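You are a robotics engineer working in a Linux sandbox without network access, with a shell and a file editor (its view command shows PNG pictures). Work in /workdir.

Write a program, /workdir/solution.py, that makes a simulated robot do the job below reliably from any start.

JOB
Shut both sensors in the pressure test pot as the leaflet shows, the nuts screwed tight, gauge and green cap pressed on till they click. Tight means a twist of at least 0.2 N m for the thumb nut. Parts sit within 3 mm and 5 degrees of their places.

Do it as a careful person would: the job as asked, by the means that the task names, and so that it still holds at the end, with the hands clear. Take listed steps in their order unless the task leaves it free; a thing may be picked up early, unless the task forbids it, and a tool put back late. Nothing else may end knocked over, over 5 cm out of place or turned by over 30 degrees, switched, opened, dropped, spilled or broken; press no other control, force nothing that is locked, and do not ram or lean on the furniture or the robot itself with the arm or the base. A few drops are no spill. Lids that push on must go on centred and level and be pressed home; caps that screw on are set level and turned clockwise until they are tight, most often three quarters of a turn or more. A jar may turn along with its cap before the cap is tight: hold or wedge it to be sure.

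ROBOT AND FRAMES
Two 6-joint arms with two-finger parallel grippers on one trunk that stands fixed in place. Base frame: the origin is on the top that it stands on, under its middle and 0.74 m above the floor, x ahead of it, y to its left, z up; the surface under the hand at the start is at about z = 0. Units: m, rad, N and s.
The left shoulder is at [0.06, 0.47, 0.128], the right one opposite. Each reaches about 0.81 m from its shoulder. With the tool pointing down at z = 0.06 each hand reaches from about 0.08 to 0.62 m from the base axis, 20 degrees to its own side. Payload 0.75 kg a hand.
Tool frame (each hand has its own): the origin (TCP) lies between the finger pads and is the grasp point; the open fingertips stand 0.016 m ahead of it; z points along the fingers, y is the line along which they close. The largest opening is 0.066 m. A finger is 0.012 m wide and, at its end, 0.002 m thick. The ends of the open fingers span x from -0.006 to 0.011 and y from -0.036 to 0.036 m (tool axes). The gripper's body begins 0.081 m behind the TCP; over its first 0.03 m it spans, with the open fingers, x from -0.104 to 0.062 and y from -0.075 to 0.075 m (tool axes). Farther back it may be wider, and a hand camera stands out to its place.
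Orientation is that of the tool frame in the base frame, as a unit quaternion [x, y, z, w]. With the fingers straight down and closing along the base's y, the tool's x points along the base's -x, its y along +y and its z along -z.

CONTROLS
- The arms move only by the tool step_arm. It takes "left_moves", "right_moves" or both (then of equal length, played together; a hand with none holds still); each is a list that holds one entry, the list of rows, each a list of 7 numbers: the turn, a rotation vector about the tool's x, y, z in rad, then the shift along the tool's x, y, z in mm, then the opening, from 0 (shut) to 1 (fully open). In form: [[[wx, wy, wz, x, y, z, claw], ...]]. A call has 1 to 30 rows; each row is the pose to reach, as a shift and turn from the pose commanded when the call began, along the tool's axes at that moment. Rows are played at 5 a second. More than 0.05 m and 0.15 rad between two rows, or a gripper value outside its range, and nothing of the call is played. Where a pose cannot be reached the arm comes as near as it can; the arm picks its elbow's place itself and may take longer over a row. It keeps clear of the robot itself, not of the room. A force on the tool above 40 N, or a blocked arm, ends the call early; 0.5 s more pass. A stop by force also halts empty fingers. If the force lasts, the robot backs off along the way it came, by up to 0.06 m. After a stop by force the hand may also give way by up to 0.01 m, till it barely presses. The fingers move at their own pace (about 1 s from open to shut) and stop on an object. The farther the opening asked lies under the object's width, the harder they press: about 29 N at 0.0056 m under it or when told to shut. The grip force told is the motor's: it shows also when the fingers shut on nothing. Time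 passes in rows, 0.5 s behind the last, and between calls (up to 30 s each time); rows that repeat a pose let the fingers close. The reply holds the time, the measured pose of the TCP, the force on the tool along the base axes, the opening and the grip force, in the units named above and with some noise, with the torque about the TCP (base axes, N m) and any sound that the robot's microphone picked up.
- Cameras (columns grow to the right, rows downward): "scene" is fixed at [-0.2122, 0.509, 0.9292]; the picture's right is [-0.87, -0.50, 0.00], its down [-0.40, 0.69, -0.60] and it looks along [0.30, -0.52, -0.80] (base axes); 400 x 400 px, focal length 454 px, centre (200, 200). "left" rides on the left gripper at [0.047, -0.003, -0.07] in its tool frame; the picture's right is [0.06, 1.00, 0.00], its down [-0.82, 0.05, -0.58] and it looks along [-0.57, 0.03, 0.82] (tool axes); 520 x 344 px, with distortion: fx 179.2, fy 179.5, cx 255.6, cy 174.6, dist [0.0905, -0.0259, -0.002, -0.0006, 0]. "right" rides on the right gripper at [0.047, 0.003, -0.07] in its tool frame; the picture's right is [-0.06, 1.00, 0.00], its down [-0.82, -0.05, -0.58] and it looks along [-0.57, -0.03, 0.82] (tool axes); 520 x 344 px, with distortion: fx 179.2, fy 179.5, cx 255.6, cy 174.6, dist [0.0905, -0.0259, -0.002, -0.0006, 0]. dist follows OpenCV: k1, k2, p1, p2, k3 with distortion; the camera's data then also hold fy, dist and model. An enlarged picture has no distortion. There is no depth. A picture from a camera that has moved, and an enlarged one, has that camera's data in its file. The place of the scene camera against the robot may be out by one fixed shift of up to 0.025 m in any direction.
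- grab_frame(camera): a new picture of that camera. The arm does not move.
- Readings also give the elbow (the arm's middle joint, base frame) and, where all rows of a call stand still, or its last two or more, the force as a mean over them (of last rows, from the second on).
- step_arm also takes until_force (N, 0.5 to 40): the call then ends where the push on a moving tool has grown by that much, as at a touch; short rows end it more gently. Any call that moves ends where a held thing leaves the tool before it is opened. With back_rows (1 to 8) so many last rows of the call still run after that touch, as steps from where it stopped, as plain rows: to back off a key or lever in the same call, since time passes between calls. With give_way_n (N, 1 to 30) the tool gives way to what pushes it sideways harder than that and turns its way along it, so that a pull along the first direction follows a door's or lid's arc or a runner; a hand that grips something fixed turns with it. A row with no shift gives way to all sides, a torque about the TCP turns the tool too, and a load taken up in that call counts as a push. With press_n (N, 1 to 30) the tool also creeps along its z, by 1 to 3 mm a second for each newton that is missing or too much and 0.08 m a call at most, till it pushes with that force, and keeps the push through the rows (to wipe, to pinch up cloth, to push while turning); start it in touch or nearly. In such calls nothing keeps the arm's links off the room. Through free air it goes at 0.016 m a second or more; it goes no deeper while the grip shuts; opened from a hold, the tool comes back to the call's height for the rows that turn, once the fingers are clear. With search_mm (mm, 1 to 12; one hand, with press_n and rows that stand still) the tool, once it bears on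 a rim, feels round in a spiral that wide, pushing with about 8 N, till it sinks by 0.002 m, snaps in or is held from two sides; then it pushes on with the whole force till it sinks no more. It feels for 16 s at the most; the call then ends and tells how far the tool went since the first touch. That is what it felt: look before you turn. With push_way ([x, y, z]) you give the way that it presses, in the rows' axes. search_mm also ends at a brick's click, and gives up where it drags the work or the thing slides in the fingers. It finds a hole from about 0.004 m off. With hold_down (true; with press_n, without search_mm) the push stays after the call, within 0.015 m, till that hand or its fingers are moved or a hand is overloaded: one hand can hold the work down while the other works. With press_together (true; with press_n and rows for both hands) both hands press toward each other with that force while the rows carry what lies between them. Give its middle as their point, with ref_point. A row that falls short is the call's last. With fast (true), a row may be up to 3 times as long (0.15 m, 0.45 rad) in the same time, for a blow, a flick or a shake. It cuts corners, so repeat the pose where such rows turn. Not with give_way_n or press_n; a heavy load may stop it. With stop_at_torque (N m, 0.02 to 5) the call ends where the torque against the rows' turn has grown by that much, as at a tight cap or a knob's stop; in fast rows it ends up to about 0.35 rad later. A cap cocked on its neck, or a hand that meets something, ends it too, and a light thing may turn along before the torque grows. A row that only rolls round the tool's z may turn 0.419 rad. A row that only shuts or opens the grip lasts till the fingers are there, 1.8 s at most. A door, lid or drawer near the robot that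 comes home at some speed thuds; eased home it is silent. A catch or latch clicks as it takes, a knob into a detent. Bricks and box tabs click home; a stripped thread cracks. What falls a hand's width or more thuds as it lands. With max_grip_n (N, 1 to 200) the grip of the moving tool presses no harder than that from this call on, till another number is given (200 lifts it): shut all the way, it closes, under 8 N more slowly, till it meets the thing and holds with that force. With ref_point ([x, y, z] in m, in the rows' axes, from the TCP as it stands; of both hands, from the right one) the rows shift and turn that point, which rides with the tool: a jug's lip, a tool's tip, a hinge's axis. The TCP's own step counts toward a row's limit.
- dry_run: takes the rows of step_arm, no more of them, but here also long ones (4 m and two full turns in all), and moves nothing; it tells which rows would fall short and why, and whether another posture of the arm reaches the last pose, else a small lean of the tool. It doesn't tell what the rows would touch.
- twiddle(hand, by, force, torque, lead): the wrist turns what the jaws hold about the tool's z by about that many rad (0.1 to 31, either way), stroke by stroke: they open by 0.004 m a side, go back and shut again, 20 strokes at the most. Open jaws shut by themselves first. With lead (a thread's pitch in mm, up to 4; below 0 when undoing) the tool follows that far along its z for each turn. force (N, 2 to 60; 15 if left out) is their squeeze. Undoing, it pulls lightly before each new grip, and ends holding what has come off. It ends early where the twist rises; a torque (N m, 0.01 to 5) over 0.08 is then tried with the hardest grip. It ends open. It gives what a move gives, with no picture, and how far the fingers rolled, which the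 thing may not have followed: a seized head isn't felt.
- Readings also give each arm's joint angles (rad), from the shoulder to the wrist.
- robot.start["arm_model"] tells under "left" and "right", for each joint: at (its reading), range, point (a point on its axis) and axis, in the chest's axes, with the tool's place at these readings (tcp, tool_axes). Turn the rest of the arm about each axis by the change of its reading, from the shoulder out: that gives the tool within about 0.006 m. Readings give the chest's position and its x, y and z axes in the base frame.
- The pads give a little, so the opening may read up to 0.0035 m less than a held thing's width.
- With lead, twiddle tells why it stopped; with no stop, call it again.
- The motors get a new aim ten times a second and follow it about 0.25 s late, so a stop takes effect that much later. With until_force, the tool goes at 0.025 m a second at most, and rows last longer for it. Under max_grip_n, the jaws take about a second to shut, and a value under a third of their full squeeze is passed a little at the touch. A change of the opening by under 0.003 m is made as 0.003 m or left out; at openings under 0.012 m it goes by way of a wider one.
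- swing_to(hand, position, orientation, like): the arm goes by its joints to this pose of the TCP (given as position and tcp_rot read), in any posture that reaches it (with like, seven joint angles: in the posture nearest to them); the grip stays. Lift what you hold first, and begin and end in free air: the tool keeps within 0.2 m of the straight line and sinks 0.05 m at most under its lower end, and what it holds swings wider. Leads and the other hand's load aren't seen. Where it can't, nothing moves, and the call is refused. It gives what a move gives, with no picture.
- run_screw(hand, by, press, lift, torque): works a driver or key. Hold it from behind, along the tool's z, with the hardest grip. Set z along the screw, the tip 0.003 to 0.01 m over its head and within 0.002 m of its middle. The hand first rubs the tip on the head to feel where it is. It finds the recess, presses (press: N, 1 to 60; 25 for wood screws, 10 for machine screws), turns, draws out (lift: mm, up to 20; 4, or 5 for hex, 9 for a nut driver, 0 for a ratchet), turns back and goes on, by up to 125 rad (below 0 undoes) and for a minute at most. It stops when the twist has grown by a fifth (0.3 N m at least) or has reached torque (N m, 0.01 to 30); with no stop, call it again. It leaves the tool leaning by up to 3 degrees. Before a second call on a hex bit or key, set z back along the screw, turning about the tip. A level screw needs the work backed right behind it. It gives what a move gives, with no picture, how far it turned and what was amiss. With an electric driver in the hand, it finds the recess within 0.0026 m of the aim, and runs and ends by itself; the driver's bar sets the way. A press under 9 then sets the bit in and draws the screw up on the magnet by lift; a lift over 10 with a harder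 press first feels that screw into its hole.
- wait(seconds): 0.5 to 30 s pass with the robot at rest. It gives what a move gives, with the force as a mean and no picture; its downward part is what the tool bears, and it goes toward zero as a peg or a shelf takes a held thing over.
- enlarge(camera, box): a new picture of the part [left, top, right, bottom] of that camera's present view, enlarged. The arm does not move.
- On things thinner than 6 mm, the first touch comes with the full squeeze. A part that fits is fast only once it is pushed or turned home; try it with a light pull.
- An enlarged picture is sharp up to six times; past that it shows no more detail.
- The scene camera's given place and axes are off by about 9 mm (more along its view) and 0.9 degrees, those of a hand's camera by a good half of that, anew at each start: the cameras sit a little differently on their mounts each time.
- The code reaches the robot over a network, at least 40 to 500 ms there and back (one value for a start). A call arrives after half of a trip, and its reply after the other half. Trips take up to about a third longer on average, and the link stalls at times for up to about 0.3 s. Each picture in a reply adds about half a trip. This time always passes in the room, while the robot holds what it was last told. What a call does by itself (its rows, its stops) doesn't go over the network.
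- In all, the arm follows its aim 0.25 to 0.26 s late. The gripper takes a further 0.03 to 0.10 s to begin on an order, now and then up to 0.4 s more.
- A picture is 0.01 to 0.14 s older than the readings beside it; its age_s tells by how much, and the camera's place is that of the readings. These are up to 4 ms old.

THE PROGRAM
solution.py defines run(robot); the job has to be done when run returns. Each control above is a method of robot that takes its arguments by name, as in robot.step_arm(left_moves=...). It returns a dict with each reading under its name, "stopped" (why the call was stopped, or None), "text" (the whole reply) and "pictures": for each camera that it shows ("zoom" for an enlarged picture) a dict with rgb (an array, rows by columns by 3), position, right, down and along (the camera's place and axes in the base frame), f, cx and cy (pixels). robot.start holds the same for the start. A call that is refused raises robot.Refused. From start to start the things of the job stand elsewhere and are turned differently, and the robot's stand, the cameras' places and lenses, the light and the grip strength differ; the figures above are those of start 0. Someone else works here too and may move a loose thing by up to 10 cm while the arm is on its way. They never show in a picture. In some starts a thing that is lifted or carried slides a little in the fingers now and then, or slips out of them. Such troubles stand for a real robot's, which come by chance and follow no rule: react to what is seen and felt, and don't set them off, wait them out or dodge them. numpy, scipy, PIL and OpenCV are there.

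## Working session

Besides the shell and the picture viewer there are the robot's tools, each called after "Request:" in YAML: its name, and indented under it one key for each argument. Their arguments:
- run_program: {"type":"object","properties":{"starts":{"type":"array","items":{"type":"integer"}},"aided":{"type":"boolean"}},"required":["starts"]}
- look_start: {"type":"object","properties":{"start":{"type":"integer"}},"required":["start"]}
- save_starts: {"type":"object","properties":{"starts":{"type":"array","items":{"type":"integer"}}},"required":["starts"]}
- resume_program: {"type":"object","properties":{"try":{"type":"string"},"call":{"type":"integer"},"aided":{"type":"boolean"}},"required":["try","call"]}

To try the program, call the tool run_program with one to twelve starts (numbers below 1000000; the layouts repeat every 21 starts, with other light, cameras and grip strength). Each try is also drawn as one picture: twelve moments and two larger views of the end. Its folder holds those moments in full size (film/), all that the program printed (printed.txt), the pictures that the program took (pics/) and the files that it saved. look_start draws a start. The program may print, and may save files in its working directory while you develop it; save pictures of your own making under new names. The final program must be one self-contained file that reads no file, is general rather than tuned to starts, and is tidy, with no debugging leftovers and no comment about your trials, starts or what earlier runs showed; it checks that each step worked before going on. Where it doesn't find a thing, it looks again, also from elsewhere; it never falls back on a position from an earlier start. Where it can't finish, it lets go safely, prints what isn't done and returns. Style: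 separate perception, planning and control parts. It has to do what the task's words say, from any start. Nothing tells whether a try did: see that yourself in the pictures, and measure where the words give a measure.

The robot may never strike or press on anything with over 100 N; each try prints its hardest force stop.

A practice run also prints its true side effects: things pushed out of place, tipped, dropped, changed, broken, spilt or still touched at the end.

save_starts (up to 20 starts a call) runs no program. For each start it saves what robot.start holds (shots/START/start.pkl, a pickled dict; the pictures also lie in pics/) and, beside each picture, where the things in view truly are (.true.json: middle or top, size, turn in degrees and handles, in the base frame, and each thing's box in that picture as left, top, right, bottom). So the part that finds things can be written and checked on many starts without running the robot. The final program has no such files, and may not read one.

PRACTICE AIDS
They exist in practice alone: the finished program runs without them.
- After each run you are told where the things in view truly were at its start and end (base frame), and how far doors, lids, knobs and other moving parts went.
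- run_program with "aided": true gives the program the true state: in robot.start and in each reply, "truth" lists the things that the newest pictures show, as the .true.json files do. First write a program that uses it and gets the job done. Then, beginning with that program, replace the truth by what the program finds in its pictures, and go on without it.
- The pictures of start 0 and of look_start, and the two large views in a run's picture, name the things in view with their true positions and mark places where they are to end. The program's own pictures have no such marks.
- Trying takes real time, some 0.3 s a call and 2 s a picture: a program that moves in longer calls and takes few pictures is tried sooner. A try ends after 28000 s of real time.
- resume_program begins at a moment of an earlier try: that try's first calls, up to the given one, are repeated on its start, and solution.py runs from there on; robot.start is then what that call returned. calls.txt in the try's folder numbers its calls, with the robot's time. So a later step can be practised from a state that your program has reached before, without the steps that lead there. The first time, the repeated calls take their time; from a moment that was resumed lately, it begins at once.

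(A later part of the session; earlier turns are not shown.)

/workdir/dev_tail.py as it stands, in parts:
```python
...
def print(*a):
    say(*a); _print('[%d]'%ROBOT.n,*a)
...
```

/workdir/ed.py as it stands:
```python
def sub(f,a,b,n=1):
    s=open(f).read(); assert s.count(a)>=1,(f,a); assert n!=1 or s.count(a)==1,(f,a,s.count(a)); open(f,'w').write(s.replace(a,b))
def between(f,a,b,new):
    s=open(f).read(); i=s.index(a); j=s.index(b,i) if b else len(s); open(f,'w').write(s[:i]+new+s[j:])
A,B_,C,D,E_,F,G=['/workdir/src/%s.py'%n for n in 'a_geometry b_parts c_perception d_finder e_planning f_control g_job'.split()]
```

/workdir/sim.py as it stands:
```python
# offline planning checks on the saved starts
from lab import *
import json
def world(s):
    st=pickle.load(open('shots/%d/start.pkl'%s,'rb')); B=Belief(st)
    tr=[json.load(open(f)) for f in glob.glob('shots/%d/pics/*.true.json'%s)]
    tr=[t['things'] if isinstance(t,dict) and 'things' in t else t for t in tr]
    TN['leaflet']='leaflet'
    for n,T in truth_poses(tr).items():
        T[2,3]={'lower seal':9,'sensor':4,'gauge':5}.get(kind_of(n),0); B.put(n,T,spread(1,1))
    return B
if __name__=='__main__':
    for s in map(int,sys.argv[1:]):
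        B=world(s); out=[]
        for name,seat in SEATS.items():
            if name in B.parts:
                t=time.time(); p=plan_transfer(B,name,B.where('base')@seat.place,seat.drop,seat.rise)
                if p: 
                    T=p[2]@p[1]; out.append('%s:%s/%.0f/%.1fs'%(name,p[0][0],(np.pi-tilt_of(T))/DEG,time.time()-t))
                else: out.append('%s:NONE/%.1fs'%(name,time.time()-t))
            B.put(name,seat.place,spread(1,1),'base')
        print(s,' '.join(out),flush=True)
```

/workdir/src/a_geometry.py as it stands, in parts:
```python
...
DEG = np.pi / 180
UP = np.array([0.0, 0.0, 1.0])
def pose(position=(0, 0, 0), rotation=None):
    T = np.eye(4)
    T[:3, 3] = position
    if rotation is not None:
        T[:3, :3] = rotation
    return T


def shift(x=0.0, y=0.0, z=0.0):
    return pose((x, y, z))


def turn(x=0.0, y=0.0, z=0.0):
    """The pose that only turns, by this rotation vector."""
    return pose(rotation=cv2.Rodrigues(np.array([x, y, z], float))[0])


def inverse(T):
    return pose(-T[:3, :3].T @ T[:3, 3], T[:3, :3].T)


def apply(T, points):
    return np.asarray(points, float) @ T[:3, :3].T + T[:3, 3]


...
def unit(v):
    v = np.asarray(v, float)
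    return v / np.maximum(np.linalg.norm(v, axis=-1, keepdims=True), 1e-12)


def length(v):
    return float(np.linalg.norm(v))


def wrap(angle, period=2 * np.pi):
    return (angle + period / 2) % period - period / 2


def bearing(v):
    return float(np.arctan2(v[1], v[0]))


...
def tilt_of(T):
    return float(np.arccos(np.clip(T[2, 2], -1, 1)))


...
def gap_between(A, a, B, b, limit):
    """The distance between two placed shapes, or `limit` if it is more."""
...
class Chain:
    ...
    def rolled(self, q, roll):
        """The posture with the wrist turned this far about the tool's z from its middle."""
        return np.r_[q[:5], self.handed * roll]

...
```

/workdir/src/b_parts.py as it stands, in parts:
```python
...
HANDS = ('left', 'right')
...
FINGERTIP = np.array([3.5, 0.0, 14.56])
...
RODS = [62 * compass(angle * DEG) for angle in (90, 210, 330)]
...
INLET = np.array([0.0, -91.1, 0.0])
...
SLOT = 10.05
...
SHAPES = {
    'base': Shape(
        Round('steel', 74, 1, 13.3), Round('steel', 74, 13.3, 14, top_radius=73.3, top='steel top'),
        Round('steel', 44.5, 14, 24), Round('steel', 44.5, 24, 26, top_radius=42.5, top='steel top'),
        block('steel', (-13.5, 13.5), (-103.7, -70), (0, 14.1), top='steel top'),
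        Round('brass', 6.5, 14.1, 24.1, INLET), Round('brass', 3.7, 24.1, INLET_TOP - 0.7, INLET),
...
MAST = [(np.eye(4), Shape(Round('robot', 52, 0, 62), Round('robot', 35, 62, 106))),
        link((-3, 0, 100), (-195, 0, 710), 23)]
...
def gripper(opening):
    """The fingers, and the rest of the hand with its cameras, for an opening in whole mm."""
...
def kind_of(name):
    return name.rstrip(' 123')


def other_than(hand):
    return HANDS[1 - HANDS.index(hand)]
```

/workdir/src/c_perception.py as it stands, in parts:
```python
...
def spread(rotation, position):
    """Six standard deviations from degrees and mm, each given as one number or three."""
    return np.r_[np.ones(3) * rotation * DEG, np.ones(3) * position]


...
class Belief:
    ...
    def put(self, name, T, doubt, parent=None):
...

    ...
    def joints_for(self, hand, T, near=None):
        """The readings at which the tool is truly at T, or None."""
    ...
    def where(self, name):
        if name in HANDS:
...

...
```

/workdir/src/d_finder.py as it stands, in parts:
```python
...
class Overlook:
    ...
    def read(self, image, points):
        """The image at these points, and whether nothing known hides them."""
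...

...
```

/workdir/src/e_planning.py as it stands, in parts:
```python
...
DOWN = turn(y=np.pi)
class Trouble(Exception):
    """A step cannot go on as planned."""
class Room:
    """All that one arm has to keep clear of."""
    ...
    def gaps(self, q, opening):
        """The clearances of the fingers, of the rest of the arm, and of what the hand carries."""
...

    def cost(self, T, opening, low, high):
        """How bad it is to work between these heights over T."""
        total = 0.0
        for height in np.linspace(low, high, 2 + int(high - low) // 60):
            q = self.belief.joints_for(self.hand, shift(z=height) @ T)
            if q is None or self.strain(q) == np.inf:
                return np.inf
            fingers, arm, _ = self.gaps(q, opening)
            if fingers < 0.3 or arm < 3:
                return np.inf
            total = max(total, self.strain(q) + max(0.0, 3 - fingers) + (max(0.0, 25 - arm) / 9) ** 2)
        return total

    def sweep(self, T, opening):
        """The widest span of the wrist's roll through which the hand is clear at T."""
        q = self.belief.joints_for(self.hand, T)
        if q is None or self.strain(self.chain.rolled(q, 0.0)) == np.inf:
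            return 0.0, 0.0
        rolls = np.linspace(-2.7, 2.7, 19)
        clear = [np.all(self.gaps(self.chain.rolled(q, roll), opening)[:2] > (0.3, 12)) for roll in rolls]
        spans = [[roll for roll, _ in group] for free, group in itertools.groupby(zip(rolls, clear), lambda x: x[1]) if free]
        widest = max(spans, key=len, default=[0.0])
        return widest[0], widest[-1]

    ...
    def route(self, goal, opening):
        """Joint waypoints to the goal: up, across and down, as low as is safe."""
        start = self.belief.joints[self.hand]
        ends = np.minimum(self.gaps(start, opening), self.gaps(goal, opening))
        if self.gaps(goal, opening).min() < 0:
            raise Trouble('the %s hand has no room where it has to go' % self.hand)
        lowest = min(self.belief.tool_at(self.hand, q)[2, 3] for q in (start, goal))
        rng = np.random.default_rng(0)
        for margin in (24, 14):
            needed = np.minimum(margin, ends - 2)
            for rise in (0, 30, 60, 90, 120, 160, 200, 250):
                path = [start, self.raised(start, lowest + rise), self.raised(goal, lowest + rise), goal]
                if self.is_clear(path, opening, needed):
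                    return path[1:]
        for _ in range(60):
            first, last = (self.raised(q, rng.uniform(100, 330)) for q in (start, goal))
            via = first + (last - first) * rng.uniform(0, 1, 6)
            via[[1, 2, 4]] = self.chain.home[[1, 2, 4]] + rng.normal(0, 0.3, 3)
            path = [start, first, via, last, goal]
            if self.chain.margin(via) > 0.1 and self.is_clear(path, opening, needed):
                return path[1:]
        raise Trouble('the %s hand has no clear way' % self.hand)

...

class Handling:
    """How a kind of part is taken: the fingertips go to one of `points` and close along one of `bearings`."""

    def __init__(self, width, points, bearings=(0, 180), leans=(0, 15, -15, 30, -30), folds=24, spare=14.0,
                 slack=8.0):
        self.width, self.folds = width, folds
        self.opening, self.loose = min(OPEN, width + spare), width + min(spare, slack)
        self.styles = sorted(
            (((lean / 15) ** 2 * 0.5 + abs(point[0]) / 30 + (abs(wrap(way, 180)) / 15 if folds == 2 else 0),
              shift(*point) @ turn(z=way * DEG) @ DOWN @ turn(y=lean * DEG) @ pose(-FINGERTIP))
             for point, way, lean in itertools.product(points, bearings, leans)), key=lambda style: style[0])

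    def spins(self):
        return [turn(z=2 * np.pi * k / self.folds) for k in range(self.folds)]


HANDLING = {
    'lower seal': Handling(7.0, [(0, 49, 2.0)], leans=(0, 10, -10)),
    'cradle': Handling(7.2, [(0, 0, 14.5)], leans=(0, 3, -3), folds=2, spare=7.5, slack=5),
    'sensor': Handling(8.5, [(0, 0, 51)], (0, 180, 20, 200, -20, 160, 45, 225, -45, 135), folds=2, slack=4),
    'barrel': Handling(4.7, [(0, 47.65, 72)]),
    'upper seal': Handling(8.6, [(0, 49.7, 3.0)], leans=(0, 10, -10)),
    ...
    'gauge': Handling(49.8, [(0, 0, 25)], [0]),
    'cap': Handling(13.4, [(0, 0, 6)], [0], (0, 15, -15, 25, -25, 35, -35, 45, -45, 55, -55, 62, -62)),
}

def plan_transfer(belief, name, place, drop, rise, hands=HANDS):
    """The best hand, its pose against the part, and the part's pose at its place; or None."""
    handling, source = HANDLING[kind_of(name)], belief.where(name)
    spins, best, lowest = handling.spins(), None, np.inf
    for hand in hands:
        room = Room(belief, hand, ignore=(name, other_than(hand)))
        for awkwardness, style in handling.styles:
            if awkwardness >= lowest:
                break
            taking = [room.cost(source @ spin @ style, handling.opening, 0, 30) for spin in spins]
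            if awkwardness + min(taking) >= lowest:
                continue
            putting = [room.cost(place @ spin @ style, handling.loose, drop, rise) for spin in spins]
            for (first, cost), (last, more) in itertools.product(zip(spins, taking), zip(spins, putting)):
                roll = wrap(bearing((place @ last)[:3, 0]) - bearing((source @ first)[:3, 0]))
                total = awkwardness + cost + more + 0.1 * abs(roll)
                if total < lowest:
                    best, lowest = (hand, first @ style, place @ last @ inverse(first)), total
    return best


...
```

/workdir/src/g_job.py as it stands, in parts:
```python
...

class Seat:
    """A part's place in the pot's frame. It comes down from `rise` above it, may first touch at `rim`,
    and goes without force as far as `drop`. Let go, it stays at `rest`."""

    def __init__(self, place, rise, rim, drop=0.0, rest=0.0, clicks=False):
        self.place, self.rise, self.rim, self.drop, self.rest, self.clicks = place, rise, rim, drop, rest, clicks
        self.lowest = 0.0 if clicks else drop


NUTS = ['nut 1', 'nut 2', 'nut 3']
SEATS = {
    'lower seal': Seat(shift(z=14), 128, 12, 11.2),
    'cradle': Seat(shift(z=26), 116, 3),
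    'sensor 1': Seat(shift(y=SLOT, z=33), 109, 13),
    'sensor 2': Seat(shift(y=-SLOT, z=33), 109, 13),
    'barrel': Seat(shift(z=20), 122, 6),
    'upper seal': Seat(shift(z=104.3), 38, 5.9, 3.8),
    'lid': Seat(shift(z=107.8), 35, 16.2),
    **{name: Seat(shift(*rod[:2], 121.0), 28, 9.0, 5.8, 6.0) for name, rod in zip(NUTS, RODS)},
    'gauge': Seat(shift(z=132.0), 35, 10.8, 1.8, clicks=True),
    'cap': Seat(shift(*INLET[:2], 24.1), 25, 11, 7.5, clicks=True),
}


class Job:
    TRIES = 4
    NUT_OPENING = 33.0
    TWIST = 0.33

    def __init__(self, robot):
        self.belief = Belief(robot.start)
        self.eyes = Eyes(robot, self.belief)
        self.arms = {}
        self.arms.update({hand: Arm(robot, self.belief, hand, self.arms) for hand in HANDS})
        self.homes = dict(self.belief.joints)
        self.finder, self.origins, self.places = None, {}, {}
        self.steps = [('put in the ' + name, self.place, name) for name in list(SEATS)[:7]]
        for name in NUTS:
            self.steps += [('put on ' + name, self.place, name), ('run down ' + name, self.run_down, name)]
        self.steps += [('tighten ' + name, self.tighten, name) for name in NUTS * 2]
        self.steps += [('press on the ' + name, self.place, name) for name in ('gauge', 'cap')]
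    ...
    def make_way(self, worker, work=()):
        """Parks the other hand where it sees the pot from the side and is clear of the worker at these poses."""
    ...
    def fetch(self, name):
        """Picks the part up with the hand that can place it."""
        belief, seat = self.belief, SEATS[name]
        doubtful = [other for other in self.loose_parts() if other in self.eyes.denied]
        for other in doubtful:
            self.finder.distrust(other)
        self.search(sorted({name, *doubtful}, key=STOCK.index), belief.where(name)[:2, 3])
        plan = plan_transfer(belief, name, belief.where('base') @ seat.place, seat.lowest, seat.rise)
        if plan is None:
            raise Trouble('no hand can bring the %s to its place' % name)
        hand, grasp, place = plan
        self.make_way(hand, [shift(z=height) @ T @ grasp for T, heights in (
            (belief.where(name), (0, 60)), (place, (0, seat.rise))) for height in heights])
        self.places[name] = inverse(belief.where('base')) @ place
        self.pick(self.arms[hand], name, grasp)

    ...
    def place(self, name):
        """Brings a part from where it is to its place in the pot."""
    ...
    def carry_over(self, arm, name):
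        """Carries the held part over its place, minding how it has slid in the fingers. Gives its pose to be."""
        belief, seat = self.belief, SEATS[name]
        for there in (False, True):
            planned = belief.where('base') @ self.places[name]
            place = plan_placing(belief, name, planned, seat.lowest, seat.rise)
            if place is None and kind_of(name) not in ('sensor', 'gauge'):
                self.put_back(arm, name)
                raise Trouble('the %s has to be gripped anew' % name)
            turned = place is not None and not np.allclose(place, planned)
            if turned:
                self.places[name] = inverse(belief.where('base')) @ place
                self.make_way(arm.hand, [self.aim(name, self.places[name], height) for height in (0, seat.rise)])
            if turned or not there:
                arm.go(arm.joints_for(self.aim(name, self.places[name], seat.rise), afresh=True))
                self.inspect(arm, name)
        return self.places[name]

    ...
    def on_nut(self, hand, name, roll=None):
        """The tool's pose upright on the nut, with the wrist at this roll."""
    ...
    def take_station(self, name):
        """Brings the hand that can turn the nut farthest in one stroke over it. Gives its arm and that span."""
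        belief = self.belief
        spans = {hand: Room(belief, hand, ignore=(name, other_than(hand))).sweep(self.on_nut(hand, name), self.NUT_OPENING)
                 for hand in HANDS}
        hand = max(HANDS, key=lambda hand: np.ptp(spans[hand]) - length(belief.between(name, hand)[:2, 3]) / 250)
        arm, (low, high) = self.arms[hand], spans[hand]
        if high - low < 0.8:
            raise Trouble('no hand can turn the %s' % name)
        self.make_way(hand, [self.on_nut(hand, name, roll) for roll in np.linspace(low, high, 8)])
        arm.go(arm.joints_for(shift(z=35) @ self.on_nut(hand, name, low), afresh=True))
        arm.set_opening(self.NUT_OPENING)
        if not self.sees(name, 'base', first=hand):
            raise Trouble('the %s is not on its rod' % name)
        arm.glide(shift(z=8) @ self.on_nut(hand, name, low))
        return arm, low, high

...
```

```bash
cd /workdir && python3 - <<'EOF'
from ed import *
g=open(G).read()
a=g.index("class Seat:"); b=g.index("class Job:")
open(G,'w').write(g[:a]+g[b:])
between(E_,"def plan_transfer(",None,'''class Seat:
    """A part's place in the pot's frame. It comes down from `rise` above it, may first touch at `rim`,
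    and goes without force as far as `drop`. Let go, it stays at `rest`."""

    def __init__(self, place, rise, rim, drop=0.0, rest=0.0, clicks=False, tipped=0.0):
        self.place, self.rise, self.rim, self.drop, self.rest = place, rise, rim, drop, rest
        self.clicks, self.tipped = clicks, tipped
        self.lowest = 0.0 if clicks else drop

    def tipping(self, grasp):
        """How the part is tipped about the fingertips as it comes down: its far side hangs lower."""
        grip = apply(grasp, FINGERTIP) * (1, 1, 0)
        return pose(grip) @ turn(*np.cross(unit(grip), UP) * self.tipped * DEG) @ pose(-grip)


NUTS = ['nut 1', 'nut 2', 'nut 3']
SEATS = {
    'lower seal': Seat(shift(z=14), 128, 12, 11.2, tipped=4.5),
    'cradle': Seat(shift(z=26), 116, 3),
    'sensor 1': Seat(shift(y=SLOT, z=33), 109, 13),
    'sensor 2': Seat(shift(y=-SLOT, z=33), 109, 13),
    'barrel': Seat(shift(z=20), 122, 6),
    'upper seal': Seat(shift(z=104.3), 38, 5.9, 3.8),
    'lid': Seat(shift(z=107.8), 35, 16.2),
    **{name: Seat(shift(*rod[:2], 121.0), 28, 9.0, 5.8, 6.0) for name, rod in zip(NUTS, RODS)},
    'gauge': Seat(shift(z=132.0), 35, 10.8, 1.8, clicks=True),
    'cap': Seat(shift(*INLET[:2], 24.1), 25, 11, 7.5, clicks=True),
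}
ON_TABLE = Seat(np.eye(4), 30, 0)


def plan_transfer(belief, name, place, seat, hands=HANDS):
    """The best hand, its pose against the part, and the part's pose at its place; or None."""
    handling, source = HANDLING[kind_of(name)], belief.where(name)
    spins, best, lowest = handling.spins(), None, np.inf
    for hand in hands:
        room = Room(belief, hand, ignore=(name, other_than(hand)))
        for awkwardness, style in handling.styles:
            if awkwardness >= lowest:
                break
            taking = [room.cost(source @ spin @ style, handling.opening, 0, 30) for spin in spins]
            if awkwardness + min(taking) >= lowest:
                continue
            putting = [room.cost(place @ spin @ seat.tipping(style) @ style, handling.loose, seat.lowest, seat.rise)
                       for spin in spins]
            for (first, cost), (last, more) in itertools.product(zip(spins, taking), zip(spins, putting)):
                roll = wrap(bearing((place @ last)[:3, 0]) - bearing((source @ first)[:3, 0]))
                total = awkwardness + cost + more + 0.1 * abs(roll)
                if total < lowest:
                    best, lowest = (hand, first @ style, place @ last @ inverse(first)), total
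    return best


def plan_placing(belief, name, place, seat):
    """The best pose at its place for a part as it sits in the hand; or None."""
    handling, hand = HANDLING[kind_of(name)], belief.parents[name]
    room, grasp = Room(belief, hand, ignore=(other_than(hand),)), inverse(belief.mean[name])
    poses = [place @ spin for spin in handling.spins()]
    costs = [room.cost(T @ seat.tipping(grasp) @ grasp, handling.loose, seat.lowest, seat.rise, daring=3.0)
             + 2 * (T is not poses[0]) for T in poses]
    return poses[np.argmin(costs)] if min(costs) < np.inf else None


def plan_tamping(belief, name):
    """The best hand and its pose in the pot's frame to press a ring down, near the ring's highest side; or None."""
    seat, base = SEATS[name], belief.where('base')
    highest, top = bearing(-belief.between('base', name)[:3, 2]), SHAPES[name].high[2] + 1.5
    best, lowest = None, np.inf
    for hand in HANDS:
        room = Room(belief, hand, ignore=(name, other_than(hand)))
        for aside, way, lean in itertools.product((0, 15, -15, 30, -30), (0, 180, 90, 270), (0, 10, -10, 20, -20)):
            T = (seat.place @ turn(z=highest + aside * DEG) @ shift(49.5 if way % 180 else 52, 0, top)
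                 @ fingers_down(way, lean))
            awkwardness = (aside / 20) ** 2 + (lean / 15) ** 2
            if awkwardness < lowest:
                total = awkwardness + room.cost(base @ T, 0, 0, seat.rise)
                if total < lowest:
                    best, lowest = (hand, T), total
    return best
''')
sub(E_,"""class Handling:
""",'''def fingers_down(way, lean):
    """The tool's pose with its fingertips at the origin, turned and leaning by so many degrees."""
    return turn(z=way * DEG) @ DOWN @ turn(y=lean * DEG) @ pose(-FINGERTIP)


class Handling:
''')
sub(E_,"shift(*point) @ turn(z=way * DEG) @ DOWN @ turn(y=lean * DEG) @ pose(-FINGERTIP))","shift(*point) @ fingers_down(way, lean))")
sub(E_,'''    def cost(self, T, opening, low, high):
        """How bad it is to work between these heights over T."""
        total = 0.0
        for height in np.linspace(low, high, 2 + int(high - low) // 60):''','''    def cost(self, T, opening, low, high, daring=0.0):
        """How bad it is to work between these heights over T; `daring` takes from the clearances that are due."""
        total = 0.0
        for height in np.linspace(low, high, 2 + int(high - low) // 60):''')
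sub(E_,"if fingers < 0.3 or arm < 3:","if fingers < 0.3 - daring or arm < 3 - daring:")
between(E_,"    def sweep(","        rolls = np",'''    def sweep(self, T, opening, rise):
        """The widest span of the wrist's roll through which the hand is clear at T, and the strain over T."""
        q, raised = (self.belief.joints_for(self.hand, shift(z=height) @ T) for height in (0, rise))
        if q is None or raised is None:
            return 0.0, 0.0, np.inf
''')
sub(E_,"        return widest[0], widest[-1]","        return widest[0], widest[-1], max(self.strain(self.chain.rolled(posture, 0.0)) for posture in (q, raised))")
sub(E_,"for margin in (24, 14):","for margin in (24, 14, 7):")
sub(G,"seat.place, seat.lowest, seat.rise)","seat.place, seat)")
sub(G,"planned, seat.lowest, seat.rise)","planned, seat)")
between(G,"        spans = {hand: Room(","        self.make_way(hand, [self.on_nut",'''        options = []
        for hand in HANDS:
            room = Room(belief, hand, ignore=(name, other_than(hand)))
            low, high, strain = room.sweep(self.on_nut(hand, name), self.NUT_OPENING, 35)
            if high - low > 0.8 and strain < np.inf:
                options.append((high - low - strain - length(belief.between(name, hand)[:2, 3]) / 250, hand, low, high))
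        if not options:
            raise Trouble('no hand can turn the %s' % name)
        _, hand, low, high = max(options)
        arm = self.arms[hand]
''')
sub('sim.py',"seat.place,seat.drop,seat.rise)","seat.place,seat)")
sub('sim.py',"T=p[2]@p[1]; out.append('%s:%s/%.0f/%.1fs'%(name,p[0][0],(np.pi-tilt_of(T))/DEG,time.time()-t))","T=p[2]@seat.tipping(p[1])@p[1]; R=Room(B,p[0],ignore=(name,other_than(p[0]))); H=HANDLING[kind_of(name)]; out.append('%s:%s/%.0f/%.1f+%.1f'%(name[:2]+name[-1],p[0][0],(np.pi-tilt_of(T))/DEG,R.cost(B.where(name)@p[1],H.opening,0,30),R.cost(T,H.loose,seat.lowest,seat.rise)))")
sub('sim.py',"""            B.put(name,seat.place,spread(1,1),'base')
""","""            B.put(name,seat.place,spread(1,1),'base')
            if kind_of(name)=='nut':
                T=B.where(name)@shift(z=4.5+FINGERTIP[2])@DOWN
                out.append('['+' '.join('%.1f,%.1f'%(b-a,c) for a,b,c in [Room(B,h,ignore=(name,other_than(h))).sweep(T,33,35) for h in HANDS])+']')
""")
EOF
(timeout 570 python3 sim.py 0 1 2 3 4 5 6 7 8 9 > v/s1.txt &  timeout 570 python3 sim.py 10 11 12 13 14 15 16 17 18 19 > v/s2.txt; wait); cat v/s1.txt v/s2.txt
```

```text
0 lower seal:NONE/2.5s cre:l/3/0.0+4.9 se1:r/0/0.0+1.0 se2:r/0/0.0+2.3 bal:l/15/0.0+0.1 upl:l/0/0.4+0.0 lid:r/0/0.0+0.0 nu1:r/0/0.0+0.3 [5.4,3.1 5.4,0.5] nu2:r/30/0.0+0.0 [5.4,0.0 5.4,1.4] nu3:r/0/0.0+0.0 [0.0,inf 5.4,0.0] gae:r/0/0.0+0.2
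1 lower seal:NONE/1.7s cradle:NONE/0.0s se1:r/15/0.0+1.3 se2:r/0/0.0+2.5 bal:l/0/0.0+0.3 upl:l/0/0.4+0.0 lid:r/15/0.0+0.1 nu1:r/15/0.0+0.5 [5.4,2.0 0.0,inf] nu2:r/15/0.0+0.4 [5.4,0.0 0.0,inf] nu3:r/0/0.0+0.0 [5.4,inf 5.4,0.0] gae:r/15/0.0+0.1 cap:r/35/0.0+1.0
2 lower seal:NONE/2.5s cre:l/3/4.2+4.9 se1:r/15/0.0+1.3 se2:r/0/0.0+2.3 bal:l/0/0.0+0.3 upl:l/0/0.4+0.0 lid:r/0/0.0+0.3 nu1:r/15/0.1+0.0 [5.4,1.9 5.4,1.6] nu2:r/30/0.4+0.0 [5.4,0.0 5.4,2.8] nu3:r/0/0.0+0.0 [5.4,inf 5.4,0.0] gae:r/15/0.0+0.0 cap:r/25/0.0+3.3
3 lower seal:NONE/2.5s cre:l/3/6.2+4.9 se1:r/0/0.0+1.0 se2:r/0/0.0+2.3 bal:l/0/0.0+0.2 upl:l/0/0.4+0.0 lid:r/0/0.0+0.1 nu1:r/30/0.0+0.0 [5.4,1.6 5.4,0.9] nu2:r/15/0.3+0.0 [5.4,0.0 5.4,2.1] nu3:r/0/0.0+0.0 [5.4,inf 5.4,0.0] gae:r/0/0.0+0.5
4 lower seal:NONE/2.0s cradle:NONE/0.0s se1:r/15/0.0+1.3 se2:r/0/0.0+2.3 bal:l/15/0.0+0.0 upl:l/0/0.4+0.0 lid:r/15/0.0+0.0 nu1:r/15/0.0+0.2 [5.4,2.6 5.4,4.1] nu2:r/15/0.0+0.2 [5.4,0.0 5.4,inf] [0.0,inf 5.4,0.0] gae:r/15/0.0+0.0
5 lower seal:NONE/2.5s cre:l/3/0.0+4.9 se1:r/15/0.0+1.3 se2:r/0/0.0+2.3 bal:l/15/0.0+0.1 upl:l/0/0.4+0.0 lid:r/15/0.0+0.0 nu1:r/30/0.4+0.0 [5.4,inf 5.4,1.4] nu2:r/15/0.0+0.4 [5.4,0.0 0.0,inf] nu3:r/15/0.1+0.0 [5.4,3.8 5.4,0.0] gae:r/15/0.0+0.0 cap:r/25/0.0+2.2
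6 lower seal:NONE/2.3s cre:l/3/3.2+4.9 se1:r/15/0.0+1.3 se2:r/0/0.0+2.3 bal:l/0/0.0+0.0 upl:l/0/0.4+0.0 lid:r/15/0.0+0.0 nu1:r/15/0.0+0.0 [5.4,0.5 5.4,1.8] nu2:r/15/0.0+0.4 [5.4,0.0 0.0,inf] nu3:r/0/0.0+0.0 [5.4,1.4 5.4,0.0] gae:r/15/0.0+0.0 cap:r/15/1.7+5.5
7 lower seal:NONE/2.3s cre:l/3/3.8+4.9 se1:r/15/0.0+1.6 se2:r/15/0.0+3.5 bal:l/0/0.0+0.0 upl:l/0/0.4+0.0 lid:r/15/0.0+0.4 nu1:r/30/0.0+0.0 [5.4,0.0 0.0,inf] nu2:r/30/0.0+0.0 [5.4,0.0 0.0,inf] nu3:r/0/0.0+0.1 [5.4,0.5 5.4,0.1] gae:r/15/0.0+0.9 cap:r/25/0.2+2.7
8 lower seal:NONE/1.6s cre:r/3/0.9+4.9 se1:l/0/0.0+1.0 se2:l/0/0.0+2.3 bal:r/0/0.0+0.0 upl:r/0/0.4+0.0 lid:l/0/0.0+0.1 nu1:l/0/0.0+0.1 [3.9,0.2 3.9,0.0] nu2:l/15/0.0+0.0 [5.4,2.8 5.4,0.0] [5.4,0.0 5.4,3.8] gae:l/0/0.0+0.4 cap:l/35/0.0+0.0
9 lower seal:NONE/2.4s cre:l/3/2.4+5.6 se1:r/0/0.0+1.0 se2:r/0/0.0+2.3 bal:l/15/0.0+0.9 upl:l/10/0.4+0.1 lid:r/0/0.0+0.0 nu1:r/30/0.0+0.0 [0.0,inf 5.4,0.0] nu2:r/15/0.0+0.0 [5.4,0.3 5.4,0.1] nu3:r/0/0.0+0.0 [0.0,inf 5.4,0.0] gae:r/0/0.0+0.0 cap:r/25/0.0+2.7
10 lower seal:NONE/1.6s cre:l/3/4.2+4.9 se1:r/15/0.0+1.3 se2:r/0/0.1+3.4 bal:l/0/0.0+0.0 upl:l/0/0.4+0.0 lid:r/15/0.0+0.0 nu1:r/15/0.0+0.1 [5.4,0.8 5.4,2.9] nu2:r/30/0.0+0.0 [5.4,0.0 0.0,inf] nu3:r/0/0.0+0.0 [5.4,1.3 5.4,0.0] gae:r/15/0.0+0.1 cap:r/25/0.0+2.8
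11 lower seal:NONE/2.0s cradle:NONE/0.1s se1:r/0/0.0+1.0 se2:r/0/0.0+2.3 bal:l/0/0.0+0.1 upl:l/0/0.4+0.0 lid:r/0/0.0+0.1 nu1:r/15/0.0+0.0 [5.4,1.1 5.4,0.6] nu2:r/15/0.0+0.1 [5.4,0.0 5.4,2.6] nu3:r/30/1.1+0.0 [5.4,2.5 5.4,0.0] gae:r/15/0.0+0.0 cap:NONE/3.1s
12 lower seal:NONE/1.6s cre:r/3/1.1+4.9 se1:l/0/0.0+1.0 se2:l/0/0.0+2.3 bal:r/0/0.0+0.0 upl:r/0/0.4+0.0 lid:l/0/0.0+0.1 nut 1:NONE/0.5s [3.9,0.0 3.9,0.0] nu2:l/30/0.0+0.0 [5.4,inf 5.4,0.0] nu3:l/0/0.0+0.0 [5.4,0.0 5.4,2.6] gae:l/15/0.0+0.0 cap:l/35/0.0+0.5
13 lower seal:NONE/2.4s cre:l/3/4.2+5.0 se1:r/0/0.0+1.0 se2:r/0/0.0+2.3 bal:l/15/0.0+0.4 upl:l/0/0.4+0.1 lid:r/0/0.0+0.0 nu1:r/15/0.0+0.0 [5.4,inf 5.4,0.0] nu2:r/0/0.0+0.0 [5.4,0.1 5.4,0.0] nu3:r/30/0.2+0.0 [0.0,inf 5.4,0.0] gae:r/0/0.0+0.0
14 lower seal:NONE/2.3s cre:l/3/0.0+4.9 se1:r/0/0.0+1.4 se2:r/0/0.0+2.3 bal:l/0/0.0+0.3 upl:l/0/0.4+0.0 lid:r/0/0.0+0.3 nu1:r/15/0.0+0.0 [5.4,2.1 5.4,1.2] nu2:r/15/3.0+0.2 [5.4,0.0 5.4,3.4] nu3:r/0/0.0+0.0 [5.4,3.4 5.4,0.0] gae:r/15/0.0+0.0
15 lower seal:NONE/1.7s cradle:NONE/0.0s se1:r/15/0.0+1.3 se2:r/0/0.0+2.3 bal:l/0/0.0+0.0 upl:l/0/0.4+0.0 lid:r/15/0.0+0.0 nu1:r/15/0.1+0.0 [5.4,0.3 5.4,1.4] nu2:r/15/0.4+0.5 [5.4,0.0 5.4,inf] nu3:r/0/0.0+0.0 [5.4,1.2 5.4,0.0] gae:r/15/0.0+0.0 cap:NONE/2.6s
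16 lower seal:NONE/1.6s cre:r/3/1.8+4.9 se1:l/0/0.0+1.0 se2:l/0/0.0+2.3 bal:r/0/0.0+0.1 upl:r/0/0.4+0.0 lid:l/0/0.0+0.0 nu1:l/15/0.0+0.0 [3.6,0.0 3.9,0.2] nu2:l/30/0.0+0.0 [5.4,1.5 5.4,0.0] nu3:l/30/0.0+0.0 [5.4,0.0 0.0,inf] gae:l/0/0.0+0.0 cap:l/35/0.0+0.0
17 lower seal:NONE/1.6s cradle:NONE/0.1s se1:r/0/0.0+1.0 se2:r/0/0.0+2.3 bal:l/15/0.0+0.0 upl:l/0/0.4+0.0 lid:r/0/0.0+0.0 nu1:r/30/0.5+0.0 [5.4,2.5 5.4,0.3] nu2:r/15/0.0+0.0 [5.4,0.0 5.4,1.4] nu3:r/0/0.0+0.0 [0.0,inf 5.4,0.0] gae:r/0/0.0+0.2
18 lower seal:NONE/1.6s cre:r/3/2.4+4.9 se1:l/0/0.0+1.0 se2:l/0/0.0+2.3 bal:r/0/0.0+0.0 upl:r/0/0.4+0.0 lid:l/0/0.0+0.0 nu1:l/0/0.0+0.0 [3.6,0.0 3.6,0.0] nu2:l/30/0.4+0.0 [5.4,2.3 5.4,0.0] nu3:l/30/0.0+0.0 [5.4,0.0 5.4,3.9] gae:l/0/0.0+0.2 cap:l/35/0.2+0.0
19 lower seal:NONE/1.6s cradle:NONE/0.1s se1:r/15/0.0+1.3 se2:r/0/0.0+2.3 bal:l/0/0.0+0.3 upl:l/0/0.4+0.0 lid:r/15/0.0+0.0 nu1:r/30/0.1+0.0 [5.4,2.0 5.4,2.6] nu2:r/15/0.0+0.2 [5.4,0.0 5.4,3.7] nu3:r/0/0.0+0.0 [5.4,inf 5.4,0.0] gae:r/15/0.0+0.0 cap:r/25/0.0+1.9
```

```bash
cd /workdir && cat > t42.py <<'EOF'
from sim import *
for s in (11,15,6):
    B=world(s)
    for n,seat in SEATS.items():
        if n!='cap': B.put(n,seat.place,spread(1,1),'base')
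    seat=SEATS['cap']; P=B.where('base')@seat.place; print(s,'inlet',P[:3,3],'pot',B.where('base')[:3,3],'cap',B.where('cap')[:3,3])
    for hand in HANDS:
        room=Room(B,hand,ignore=('cap',other_than(hand)))
        for lean in (-62,-55,-45,-35,-25,25,35,45,55,62):
            st=shift(0,0,6)@fingers_down(0,lean); res=[]
            for a in range(0,360,10):
                g=[]
                for h in (0,25):
                    q=B.joints_for(hand,shift(z=h)@P@turn(z=a*DEG)@st)
                    g.append([-9,-9] if q is None or room.strain(q)==np.inf else room.gaps(q,21)[:2])
                g=np.min(g,axis=0); res.append((min(g[0]+3,g[1]),a,g))
            b=max(res,key=lambda r:r[0])
            tk=min(room.cost(B.where('cap')@turn(z=a*DEG)@st,27,0,30) for a in range(0,360,15))
            if b[0]>-3: print('  ',hand,lean,b[1],b[2],'take %.1f'%tk)
B=world(12); print([ (n,B.where(n)[:3,3]) for n in NUTS], B.where('base')[:3,3])
B=world(2); name='lower seal'; seat=SEATS[name]; h=HANDLING[name]
fingers,palm=gripper(round(h.loose))
for way in (0,):
  for lean in (-15,-12,-10,-8,0,10):
    out=[]
    for a in range(25,80,5):
        st=shift(0,49,2)@fingers_down(way,lean)
        T=seat.place@shift(z=seat.drop)@turn(z=a*DEG)@seat.tipping(st)@st
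        g=[min(gap_between(shift(z=z)@T,s,np.eye(4),SHAPES['base'],40) for z in (0,10,20,40,60)) for s in (fingers,palm)]
        out.append('%d:%.1f/%.0f'%(a,*g))
    print(lean,' '.join(out))
EOF
python3 t42.py
```

```text
11 inlet [91.09  4.31 24.1 ] pot [181.96  -2.05   0.  ] cap [  12. -308.    0.]
   left -62 10 [3.79 5.64] take inf
   left -55 20 [4.1  2.24] take inf
   left 55 200 [4.1  1.59] take inf
   right -62 170 [ 1.23 -0.76] take inf
15 inlet [85.   21.98 24.1 ] pot [175.98  17.21   0.  ] cap [  68. -322.    0.]
   left -62 20 [ 3.96 10.29] take inf
   left -55 20 [4.29 4.94] take inf
   left -45 30 [ 1.92 -2.21] take inf
   left -35 30 [-2.27 -2.34] take inf
   left 35 210 [ 2.38 -1.25] take inf
   left 45 210 [1.92 0.16] take inf
   left 55 200 [4.34 2.26] take inf
6 inlet [105.    20.98  24.1 ] pot [195.98  16.21   0.  ] cap [ 175. -381.    0.]
   left -62 20 [ 3.96 11.85] take inf
   left -55 30 [3.98 8.11] take inf
   left -45 30 [ 4.42 -0.19] take inf
   left -35 30 [-2.27 -2.34] take inf
   left -25 70 [5.36 0.94] take inf
   left 35 210 [ 4.95 -1.25] take inf
   left 45 210 [4.49 2.2 ] take inf
   left 55 210 [4.05 2.26] take inf
   right -62 180 [ 3.9  -2.27] take inf
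   right -25 70 [5.36 0.94] take 4.1
[('nut 1', array([129., 369.,   0.])), ('nut 2', array([ 82., 338.,   0.])), ('nut 3', array([-29., 258.,   0.]))] [154.08  -4.43   0.  ]
-15 25:0.1/8 30:0.1/9 35:0.1/6 40:0.1/2 45:0.1/-1 50:0.1/-0 55:0.1/1 60:0.1/-0 65:0.1/-3 70:0.1/-5 75:0.1/-5
-12 25:0.1/5 30:0.1/7 35:0.1/11 40:0.1/7 45:0.1/4 50:0.1/2 55:0.1/2 60:0.1/-0 65:0.1/-3 70:0.1/-6 75:0.1/-5
-10 25:0.1/3 30:0.1/4 35:0.1/7 40:0.1/10 45:0.1/7 50:0.1/5 55:0.1/1 60:0.1/-1 65:0.1/-4 70:0.1/-5 75:0.1/-6
-8 25:0.1/2 30:0.1/2 35:0.1/4 40:0.1/7 45:0.1/10 50:0.1/5 55:0.1/0 60:0.1/-2 65:0.1/-5 70:0.1/-6 75:0.1/-6
0 25:-2.0/-4 30:0.1/-2 35:0.1/-3 40:0.1/-4 45:0.1/-3 50:0.1/0 55:0.1/0 60:0.1/-5 65:0.1/-8 70:0.1/-9 75:0.1/-6
10 25:-1.7/-6 30:0.1/-5 35:0.1/-4 40:0.1/-3 45:0.1/-6 50:0.1/-8 55:0.1/-10 60:0.1/-6 65:0.1/-1 70:0.1/2 75:0.1/-1
```

```bash
cd /workdir && cat > t43.py <<'EOF'
from sim import *
B=world(15)
for n,seat in SEATS.items():
    if n!='cap': B.put(n,seat.place,spread(1,1),'base')
B.parts.pop('leaflet',None)
seat=SEATS['cap']; y0=float(sys.argv[1])
for yaw in (-90,):
  for y in (y0,y0-20):
    out=[]
    for x in (175,185,195,205,215,230):
        B.mean['base']=shift(x,y)@turn(z=yaw*DEG); P=B.where('base')@seat.place
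        room=Room(B,'right',ignore=('cap','left')); res=[]
        for lean in (-55,-45,-35,-30,-25,-20,-15,15,20,25,30,35,45):
            st=shift(0,0,7)@fingers_down(0,lean)
            for a in range(0,360,10):
                g=[]
                for h in (0,25):
                    q=B.joints_for('right',shift(z=h)@P@turn(z=a*DEG)@st)
                    g.append([-9,-9] if q is None or room.strain(q)>3 else room.gaps(q,21)[:2])
                    if g[-1][1]<0: break
                g=np.min(g,axis=0); res.append((min(g[0]+9,g[1]),lean,a))
        out.append('x%d: %.1f(%d,%d)'%(x,*max(res)))
    print('y',y,' '.join(out),flush=True)
EOF
(python3 t43.py 30 & python3 t43.py -10; wait)
python3 - <<'EOF'
from sim import *
for s in range(20):
    B=world(s); T=B.where('base'); print(s,T[:2,3].round(),round(bearing(T[:3,0])/DEG),apply(T,INLET)[:2].round(),end=' | ')
EOF
```

```text
y 30.0 x175: -4.3(20,210) x185: -0.0(15,250) x195: 4.8(15,250) x205: 9.0(-25,70) x215: 10.1(-25,70) x230: 14.8(-30,80)
y -10.0 x175: -1.3(-55,160) x185: 4.0(-55,160) x195: 4.2(-55,160) x205: 4.7(-25,120) x215: 7.5(-30,60) x230: 14.7(-30,110)
y 10.0 x175: -3.8(-55,170) x185: -2.4(15,240) x195: -0.2(20,310) x205: 4.7(-25,60) x215: 7.5(-30,120) x230: 14.7(-30,70)
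y -30.0 x175: 4.2(-55,160) x185: 8.6(-55,150) x195: 11.5(-55,150) x205: 11.7(-55,150) x215: 11.7(-55,150) x230: 14.8(-30,100)
0 [210. -22.] -90 [119. -22.] | 1 [260.   8.] -83 [169.  -3.] | 2 [221.  -4.] -88 [130.  -8.] | 3 [201.  -8.] -88 [110. -12.] | 4 [259.   1.] -84 [168.  -9.] | 5 [250.  -5.] -103 [161.  15.] | 6 [196.  16.] -93 [105.  21.] | 7 [223.  51.] -81 [133.  37.] | 8 [158.  -1.] 104 [247.  21.] | 9 [213. -60.] -95 [122. -52.] | 10 [219.  23.] -95 [128.  31.] | 11 [182.  -2.] -94 [91.  4.] | 12 [154.  -4.] 84 [245. -14.] | 13 [192. -51.] -82 [102. -64.] | 14 [218.  -3.] -94 [127.   3.] | 15 [176.  17.] -93 [85. 22.] | 16 [141.  18.] 94 [232.  24.] | 17 [196. -21.] -92 [105. -17.] | 18 [140.   7.] 91 [231.   8.] | 19 [239.   0.] -86 [148.  -6.] | 
```

```bash
cd /workdir && sed -i 's/^for yaw in (-90,):/for yaw in (-110,-100,-80,-70):/; s/for y in (y0,y0-20):/for y in (y0,):/; s/for x in (175,185,195,205,215,230)/for x in (180,195,210)/; s/print(.y.,y,/print("yaw",yaw,"y",y,/' t43.py && (python3 t43.py 20 & python3 t43.py 0; wait) | sort -k4,4 -k2,2
```

```text
yaw -100 y 0.0 x180: -2.9(15,260) x195: 4.9(15,260) x210: 10.4(-25,80)
yaw -110 y 0.0 x180: 0.8(15,270) x195: 5.8(20,270) x210: 13.5(-25,90)
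yaw -70 y 0.0 x180: 13.5(-55,140) x195: 13.7(-55,130) x210: 14.4(45,310)
yaw -80 y 0.0 x180: 6.0(-55,150) x195: 11.7(-55,150) x210: 11.7(-55,150)
yaw -100 y 20.0 x180: 0.2(15,270) x195: 7.1(-25,90) x210: 12.2(-25,80)
yaw -110 y 20.0 x180: 4.9(15,280) x195: 10.8(-25,100) x210: 13.0(-25,90)
yaw -70 y 20.0 x180: 5.0(-55,140) x195: 11.8(-55,140) x210: 13.5(-55,140)
yaw -80 y 20.0 x180: -2.7(15,290) x195: 4.7(15,290) x210: 10.0(-25,110)
```

```bash
cd /workdir && python3 - <<'EOF'
from ed import *
sub(E_,"'lower seal': Handling(7.0, [(0, 49, 2.0)], leans=(0, 10, -10)),","'base': Handling(6.0, [RODS[0] + 50 * UP], range(0, 360, 30), (0,), folds=1),\n    'lower seal': Handling(7.0, [(0, 49, 2.0)], leans=(-9,), folds=36),")
sub(E_,"leans=(0, 3, -3), folds=2","leans=(0, 3, -3, 17, -17), folds=2")
sub(E_,"self.lowest = 0.0 if clicks else drop","self.lowest = 0.0 if clicks else drop + 0.5")
sub(E_,"""    'cap': Handling(13.4, [(0, 0, 6)], [0], (0, 15, -15, 25, -25, 35, -35, 45, -45, 55, -55, 62, -62)),""","""    'cap': Handling(13.4, [(0, 0, 7)], [0], (15, 20, -25, -30, 30, -35, 45, -45, -55), folds=36),""")
sub(E_,"((lean / 15) ** 2 * 0.5 + abs(point[0]) / 30 + (abs","((lean / 15) ** 2 * 0.5 + (abs")
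sub(E_,"def plan_placing(",'''def plan_relay(belief, name, place, seat):
    """A transfer to a free spot on the table from which the part can be brought to its place; or None."""
    source, shape = belief.mean[name], belief.parts[name]
    others = MAST + [(belief.where(other), body) for other, body in belief.parts.items() if other != name]
    spots = [shift(x, y) for x in range(100, 380, 35) for y in range(-315, 350, 35)]
    room = [min(gap_between(T, shape, *body, 70.0) for body in others) for T in spots]
    order = sorted(range(len(spots)), key=lambda k: length(spots[k][:2, 3] - (220, 0)) / 5 - room[k])
    for spot, yaw in itertools.product([spots[k] for k in order if room[k] > 25][:8], (0, 90, 45, 135)):
        if yaw == 0 or HANDLING[kind_of(name)].folds == 2:
            plan = plan_transfer(belief, name, spot @ turn(z=yaw * DEG), ON_TABLE)
            if plan and plan_transfer(belief, name, place, seat, plan[2]):
                return plan
    return None


def plan_placing(''')
sub(E_,"    source, shape = belief.mean[name], belief.parts[name]\n","    shape = belief.parts[name]\n")
sub(E_,"def plan_transfer(belief, name, place, seat, hands=HANDS):","def plan_transfer(belief, name, place, seat, source=None):")
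sub(E_,"    handling, source = HANDLING[kind_of(name)], belief.where(name)\n","    handling, source = HANDLING[kind_of(name)], belief.where(name) if source is None else source\n")
sub(E_,"    for hand in hands:\n","    for hand in HANDS:\n")
sub('sim.py',"else: out.append('%s:NONE/%.1fs'%(name,time.time()-t))","else: p=plan_relay(B,name,B.where('base')@seat.place,seat); out.append('%s:NONE/relay %s/%.1fs'%(name,p and (p[0],p[2][:2,3].round()),time.time()-t))")
sub('sim.py',"B=world(s); out=[]","""B=world(s); out=[]
        T=B.where('base'); short=min(35,126-length(apply(T,INLET)[:2]))
        if short>8:
            P=pose(short*unit(T[:3,3]*(1,1,0)))@T; p=plan_transfer(B,'base',P,ON_TABLE); out.append('drag %.0f %s'%(short,p and p[0])); B.mean['base']=P
        if 'cap' not in B.parts: B.put('cap',shift(150,-300),spread(1,1))""")
sub('sim.py',"out.append('['+' '.join('%.1f,%.1f'%(b-a,c) for a,b,c in [Room(B,h,ignore=(name,other_than(h))).sweep(T,33,35) for h in HANDS])+']')","out.append('[%.1f]'%max(b-a-c for a,b,c in [Room(B,h,ignore=(name,other_than(h))).sweep(T,33,35) for h in HANDS]))")
EOF
(timeout 570 python3 sim.py 0 1 2 3 4 5 6 7 8 9 > v/s1.txt &  timeout 570 python3 sim.py 10 11 12 13 14 15 16 17 18 19 > v/s2.txt; wait); cat v/s1.txt v/s2.txt | sed 's/ se1.*upl/ upl/'
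```

```text
0 lol:l/10/0.0+5.4 cre:l/3/0.0+4.8 upl:l/0/0.4+0.0 lid:r/0/0.0+0.0 nu1:r/0/0.0+0.3 [4.9] nu2:r/30/0.0+0.0 [5.4] nu3:r/0/0.0+0.0 [5.4] gae:r/0/0.0+0.2 cap:r/25/0.0+2.8
1 lol:l/10/0.0+5.4 cradle:NONE/relay ('left', array([100., 140.]))/0.7s upl:l/0/0.4+0.0 lid:r/15/0.0+0.1 nu1:r/15/0.0+0.5 [3.4] nu2:r/15/0.0+0.4 [5.4] nu3:r/0/0.0+0.0 [5.4] gae:r/15/0.0+0.1 cap:r/30/1.2+0.0
2 lol:l/10/0.0+5.4 cre:l/3/4.2+4.8 upl:l/0/0.4+0.0 lid:r/0/0.0+0.3 nu1:r/15/0.1+0.0 [3.8] nu2:r/30/0.4+0.0 [5.4] nu3:r/0/0.0+0.0 [5.4] gae:r/15/0.0+0.0 cap:r/25/1.5+2.8
3 drag 15 right lol:l/10/0.0+5.4 cre:l/3/6.2+4.8 upl:l/0/0.4+0.0 lid:r/0/0.0+0.2 nu1:r/30/0.0+0.0 [4.2] nu2:r/15/0.3+0.0 [5.4] nu3:r/0/0.0+0.0 [5.4] gae:r/15/0.0+0.0 cap:r/25/0.0+2.8
4 lol:l/10/0.0+5.4 cradle:NONE/relay ('left', array([100., 140.]))/0.6s upl:l/0/0.4+0.0 lid:r/15/0.0+0.0 nu1:r/15/0.0+0.2 [2.8] nu2:r/15/0.0+0.2 [5.4] [5.4] gae:r/15/0.0+0.0 cap:r/30/0.1+0.0
5 lol:l/10/0.0+5.4 cre:l/3/0.0+4.8 upl:l/0/0.4+0.0 lid:r/15/0.0+0.0 nu1:r/30/0.4+0.0 [4.0] nu2:r/15/0.0+0.4 [5.4] nu3:r/15/0.1+0.0 [5.4] gae:r/15/0.0+0.0 cap:r/30/0.0+1.2
6 drag 19 left lol:l/10/0.0+5.4 cre:l/3/3.2+4.8 upl:l/0/0.4+0.0 lid:r/15/0.0+0.0 nu1:r/15/0.0+0.0 [4.6] nu2:r/15/0.0+0.6 [5.4] nu3:r/0/0.0+0.0 [5.4] gae:r/15/0.0+0.0 cap:r/20/0.4+3.5
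7 lol:l/10/0.0+5.4 cre:l/3/3.8+4.8 upl:l/0/0.4+0.0 lid:r/15/0.0+0.4 nu1:r/30/0.0+0.0 [5.4] nu2:r/30/0.0+0.0 [5.4] nu3:r/0/0.0+0.1 [5.3] gae:r/15/0.0+0.9 cap:r/30/0.3+1.0
8 lol:r/10/0.0+5.4 cre:r/3/0.9+4.8 upl:r/0/0.4+0.0 lid:l/0/0.0+0.1 nu1:l/0/0.0+0.1 [3.9] nu2:l/15/0.0+0.0 [5.4] [5.4] gae:l/0/0.0+0.4 cap:l/30/0.0+0.0
9 lol:l/10/0.0+5.4 cre:l/3/2.4+5.5 upl:l/10/0.4+0.1 lid:r/0/0.0+0.0 nu1:r/30/0.0+0.0 [5.4] nu2:r/15/0.0+0.0 [5.3] nu3:r/0/0.0+0.0 [5.4] gae:r/0/0.0+0.0 cap:r/20/0.1+3.5
10 lol:l/10/0.0+5.4 cre:l/3/4.2+4.8 upl:l/0/0.4+0.0 lid:r/15/0.0+0.0 nu1:r/15/0.0+0.1 [4.6] nu2:r/30/0.0+0.0 [5.4] nu3:r/0/0.0+0.0 [5.4] gae:r/15/0.0+0.1 cap:r/25/0.0+2.0
11 drag 35 right lol:l/10/0.0+5.4 cradle:NONE/relay ('left', array([100., 140.]))/0.6s upl:l/0/0.4+0.0 lid:r/0/0.0+0.3 nu1:r/15/0.0+0.0 [4.2] nu2:r/15/0.0+0.2 [5.4] nu3:r/30/1.1+0.0 [5.4] gae:r/15/0.0+0.0 cap:r/25/0.9+2.7
12 lol:r/10/0.0+5.4 cre:r/3/1.1+4.8 upl:r/0/0.4+0.0 lid:l/0/0.0+0.1 nut 1:NONE/relay None/4.5s [3.9] nu2:l/30/0.0+0.0 [5.4] nu3:l/0/0.0+0.0 [5.4] gae:l/15/0.0+0.0 cap:l/30/0.0+1.0
13 lol:l/10/0.0+5.4 cre:l/3/4.2+5.0 upl:l/0/0.4+0.1 lid:r/0/0.0+0.0 nu1:r/15/0.0+0.0 [5.4] nu2:r/0/0.0+0.0 [5.4] nu3:r/30/0.2+0.0 [5.4] gae:r/0/0.0+0.0 cap:r/25/0.0+2.0
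14 lol:l/10/0.0+5.4 cre:l/3/0.0+4.8 upl:l/0/0.4+0.0 lid:r/0/0.0+0.3 nu1:r/15/0.0+0.0 [4.2] nu2:r/15/3.0+0.2 [5.4] nu3:r/0/0.0+0.0 [5.4] gae:r/15/0.0+0.0 cap:r/25/0.0+2.7
15 drag 35 left lol:l/10/0.0+5.4 cradle:NONE/relay ('left', array([100., 175.]))/0.7s upl:l/0/0.4+0.0 lid:r/15/0.0+0.0 nu1:r/15/0.1+0.1 [4.8] nu2:r/15/0.4+0.9 [5.4] nu3:r/0/0.0+0.0 [5.4] gae:r/15/0.0+0.0 cap:r/20/0.3+3.5
16 lol:r/10/0.0+5.4 cre:r/3/1.8+4.8 upl:r/0/0.4+0.0 lid:l/0/0.0+0.0 nu1:l/15/0.0+0.0 [3.7] nu2:l/30/0.0+0.0 [5.4] nu3:l/30/0.0+0.0 [5.4] gae:l/0/0.0+0.0 cap:l/30/0.0+0.0
17 drag 20 right lol:l/10/0.0+5.4 cradle:NONE/relay ('left', array([100., 140.]))/0.8s upl:l/0/0.4+0.0 lid:r/0/0.0+0.0 nu1:r/30/0.5+0.0 [5.0] nu2:r/15/0.0+0.0 [5.4] nu3:r/0/0.0+0.0 [5.4] gae:r/0/0.0+0.2 cap:r/25/0.0+2.8
18 lol:r/10/0.0+5.4 cre:r/3/2.4+4.8 upl:r/0/0.4+0.0 lid:l/0/0.0+0.0 nu1:l/0/0.0+0.0 [3.6] nu2:l/30/0.4+0.0 [5.4] nu3:l/30/0.0+0.0 [5.4] gae:l/0/0.0+0.2 cap:l/30/0.0+0.3
19 lol:l/10/0.0+5.4 cradle:NONE/relay ('left', array([100., 105.]))/1.0s upl:l/0/0.4+0.0 lid:r/15/0.0+0.0 nu1:r/30/0.1+0.0 [3.4] nu2:r/15/0.0+0.2 [5.4] nu3:r/0/0.0+0.0 [5.4] gae:r/15/0.0+0.0 cap:r/30/0.0+0.9
```

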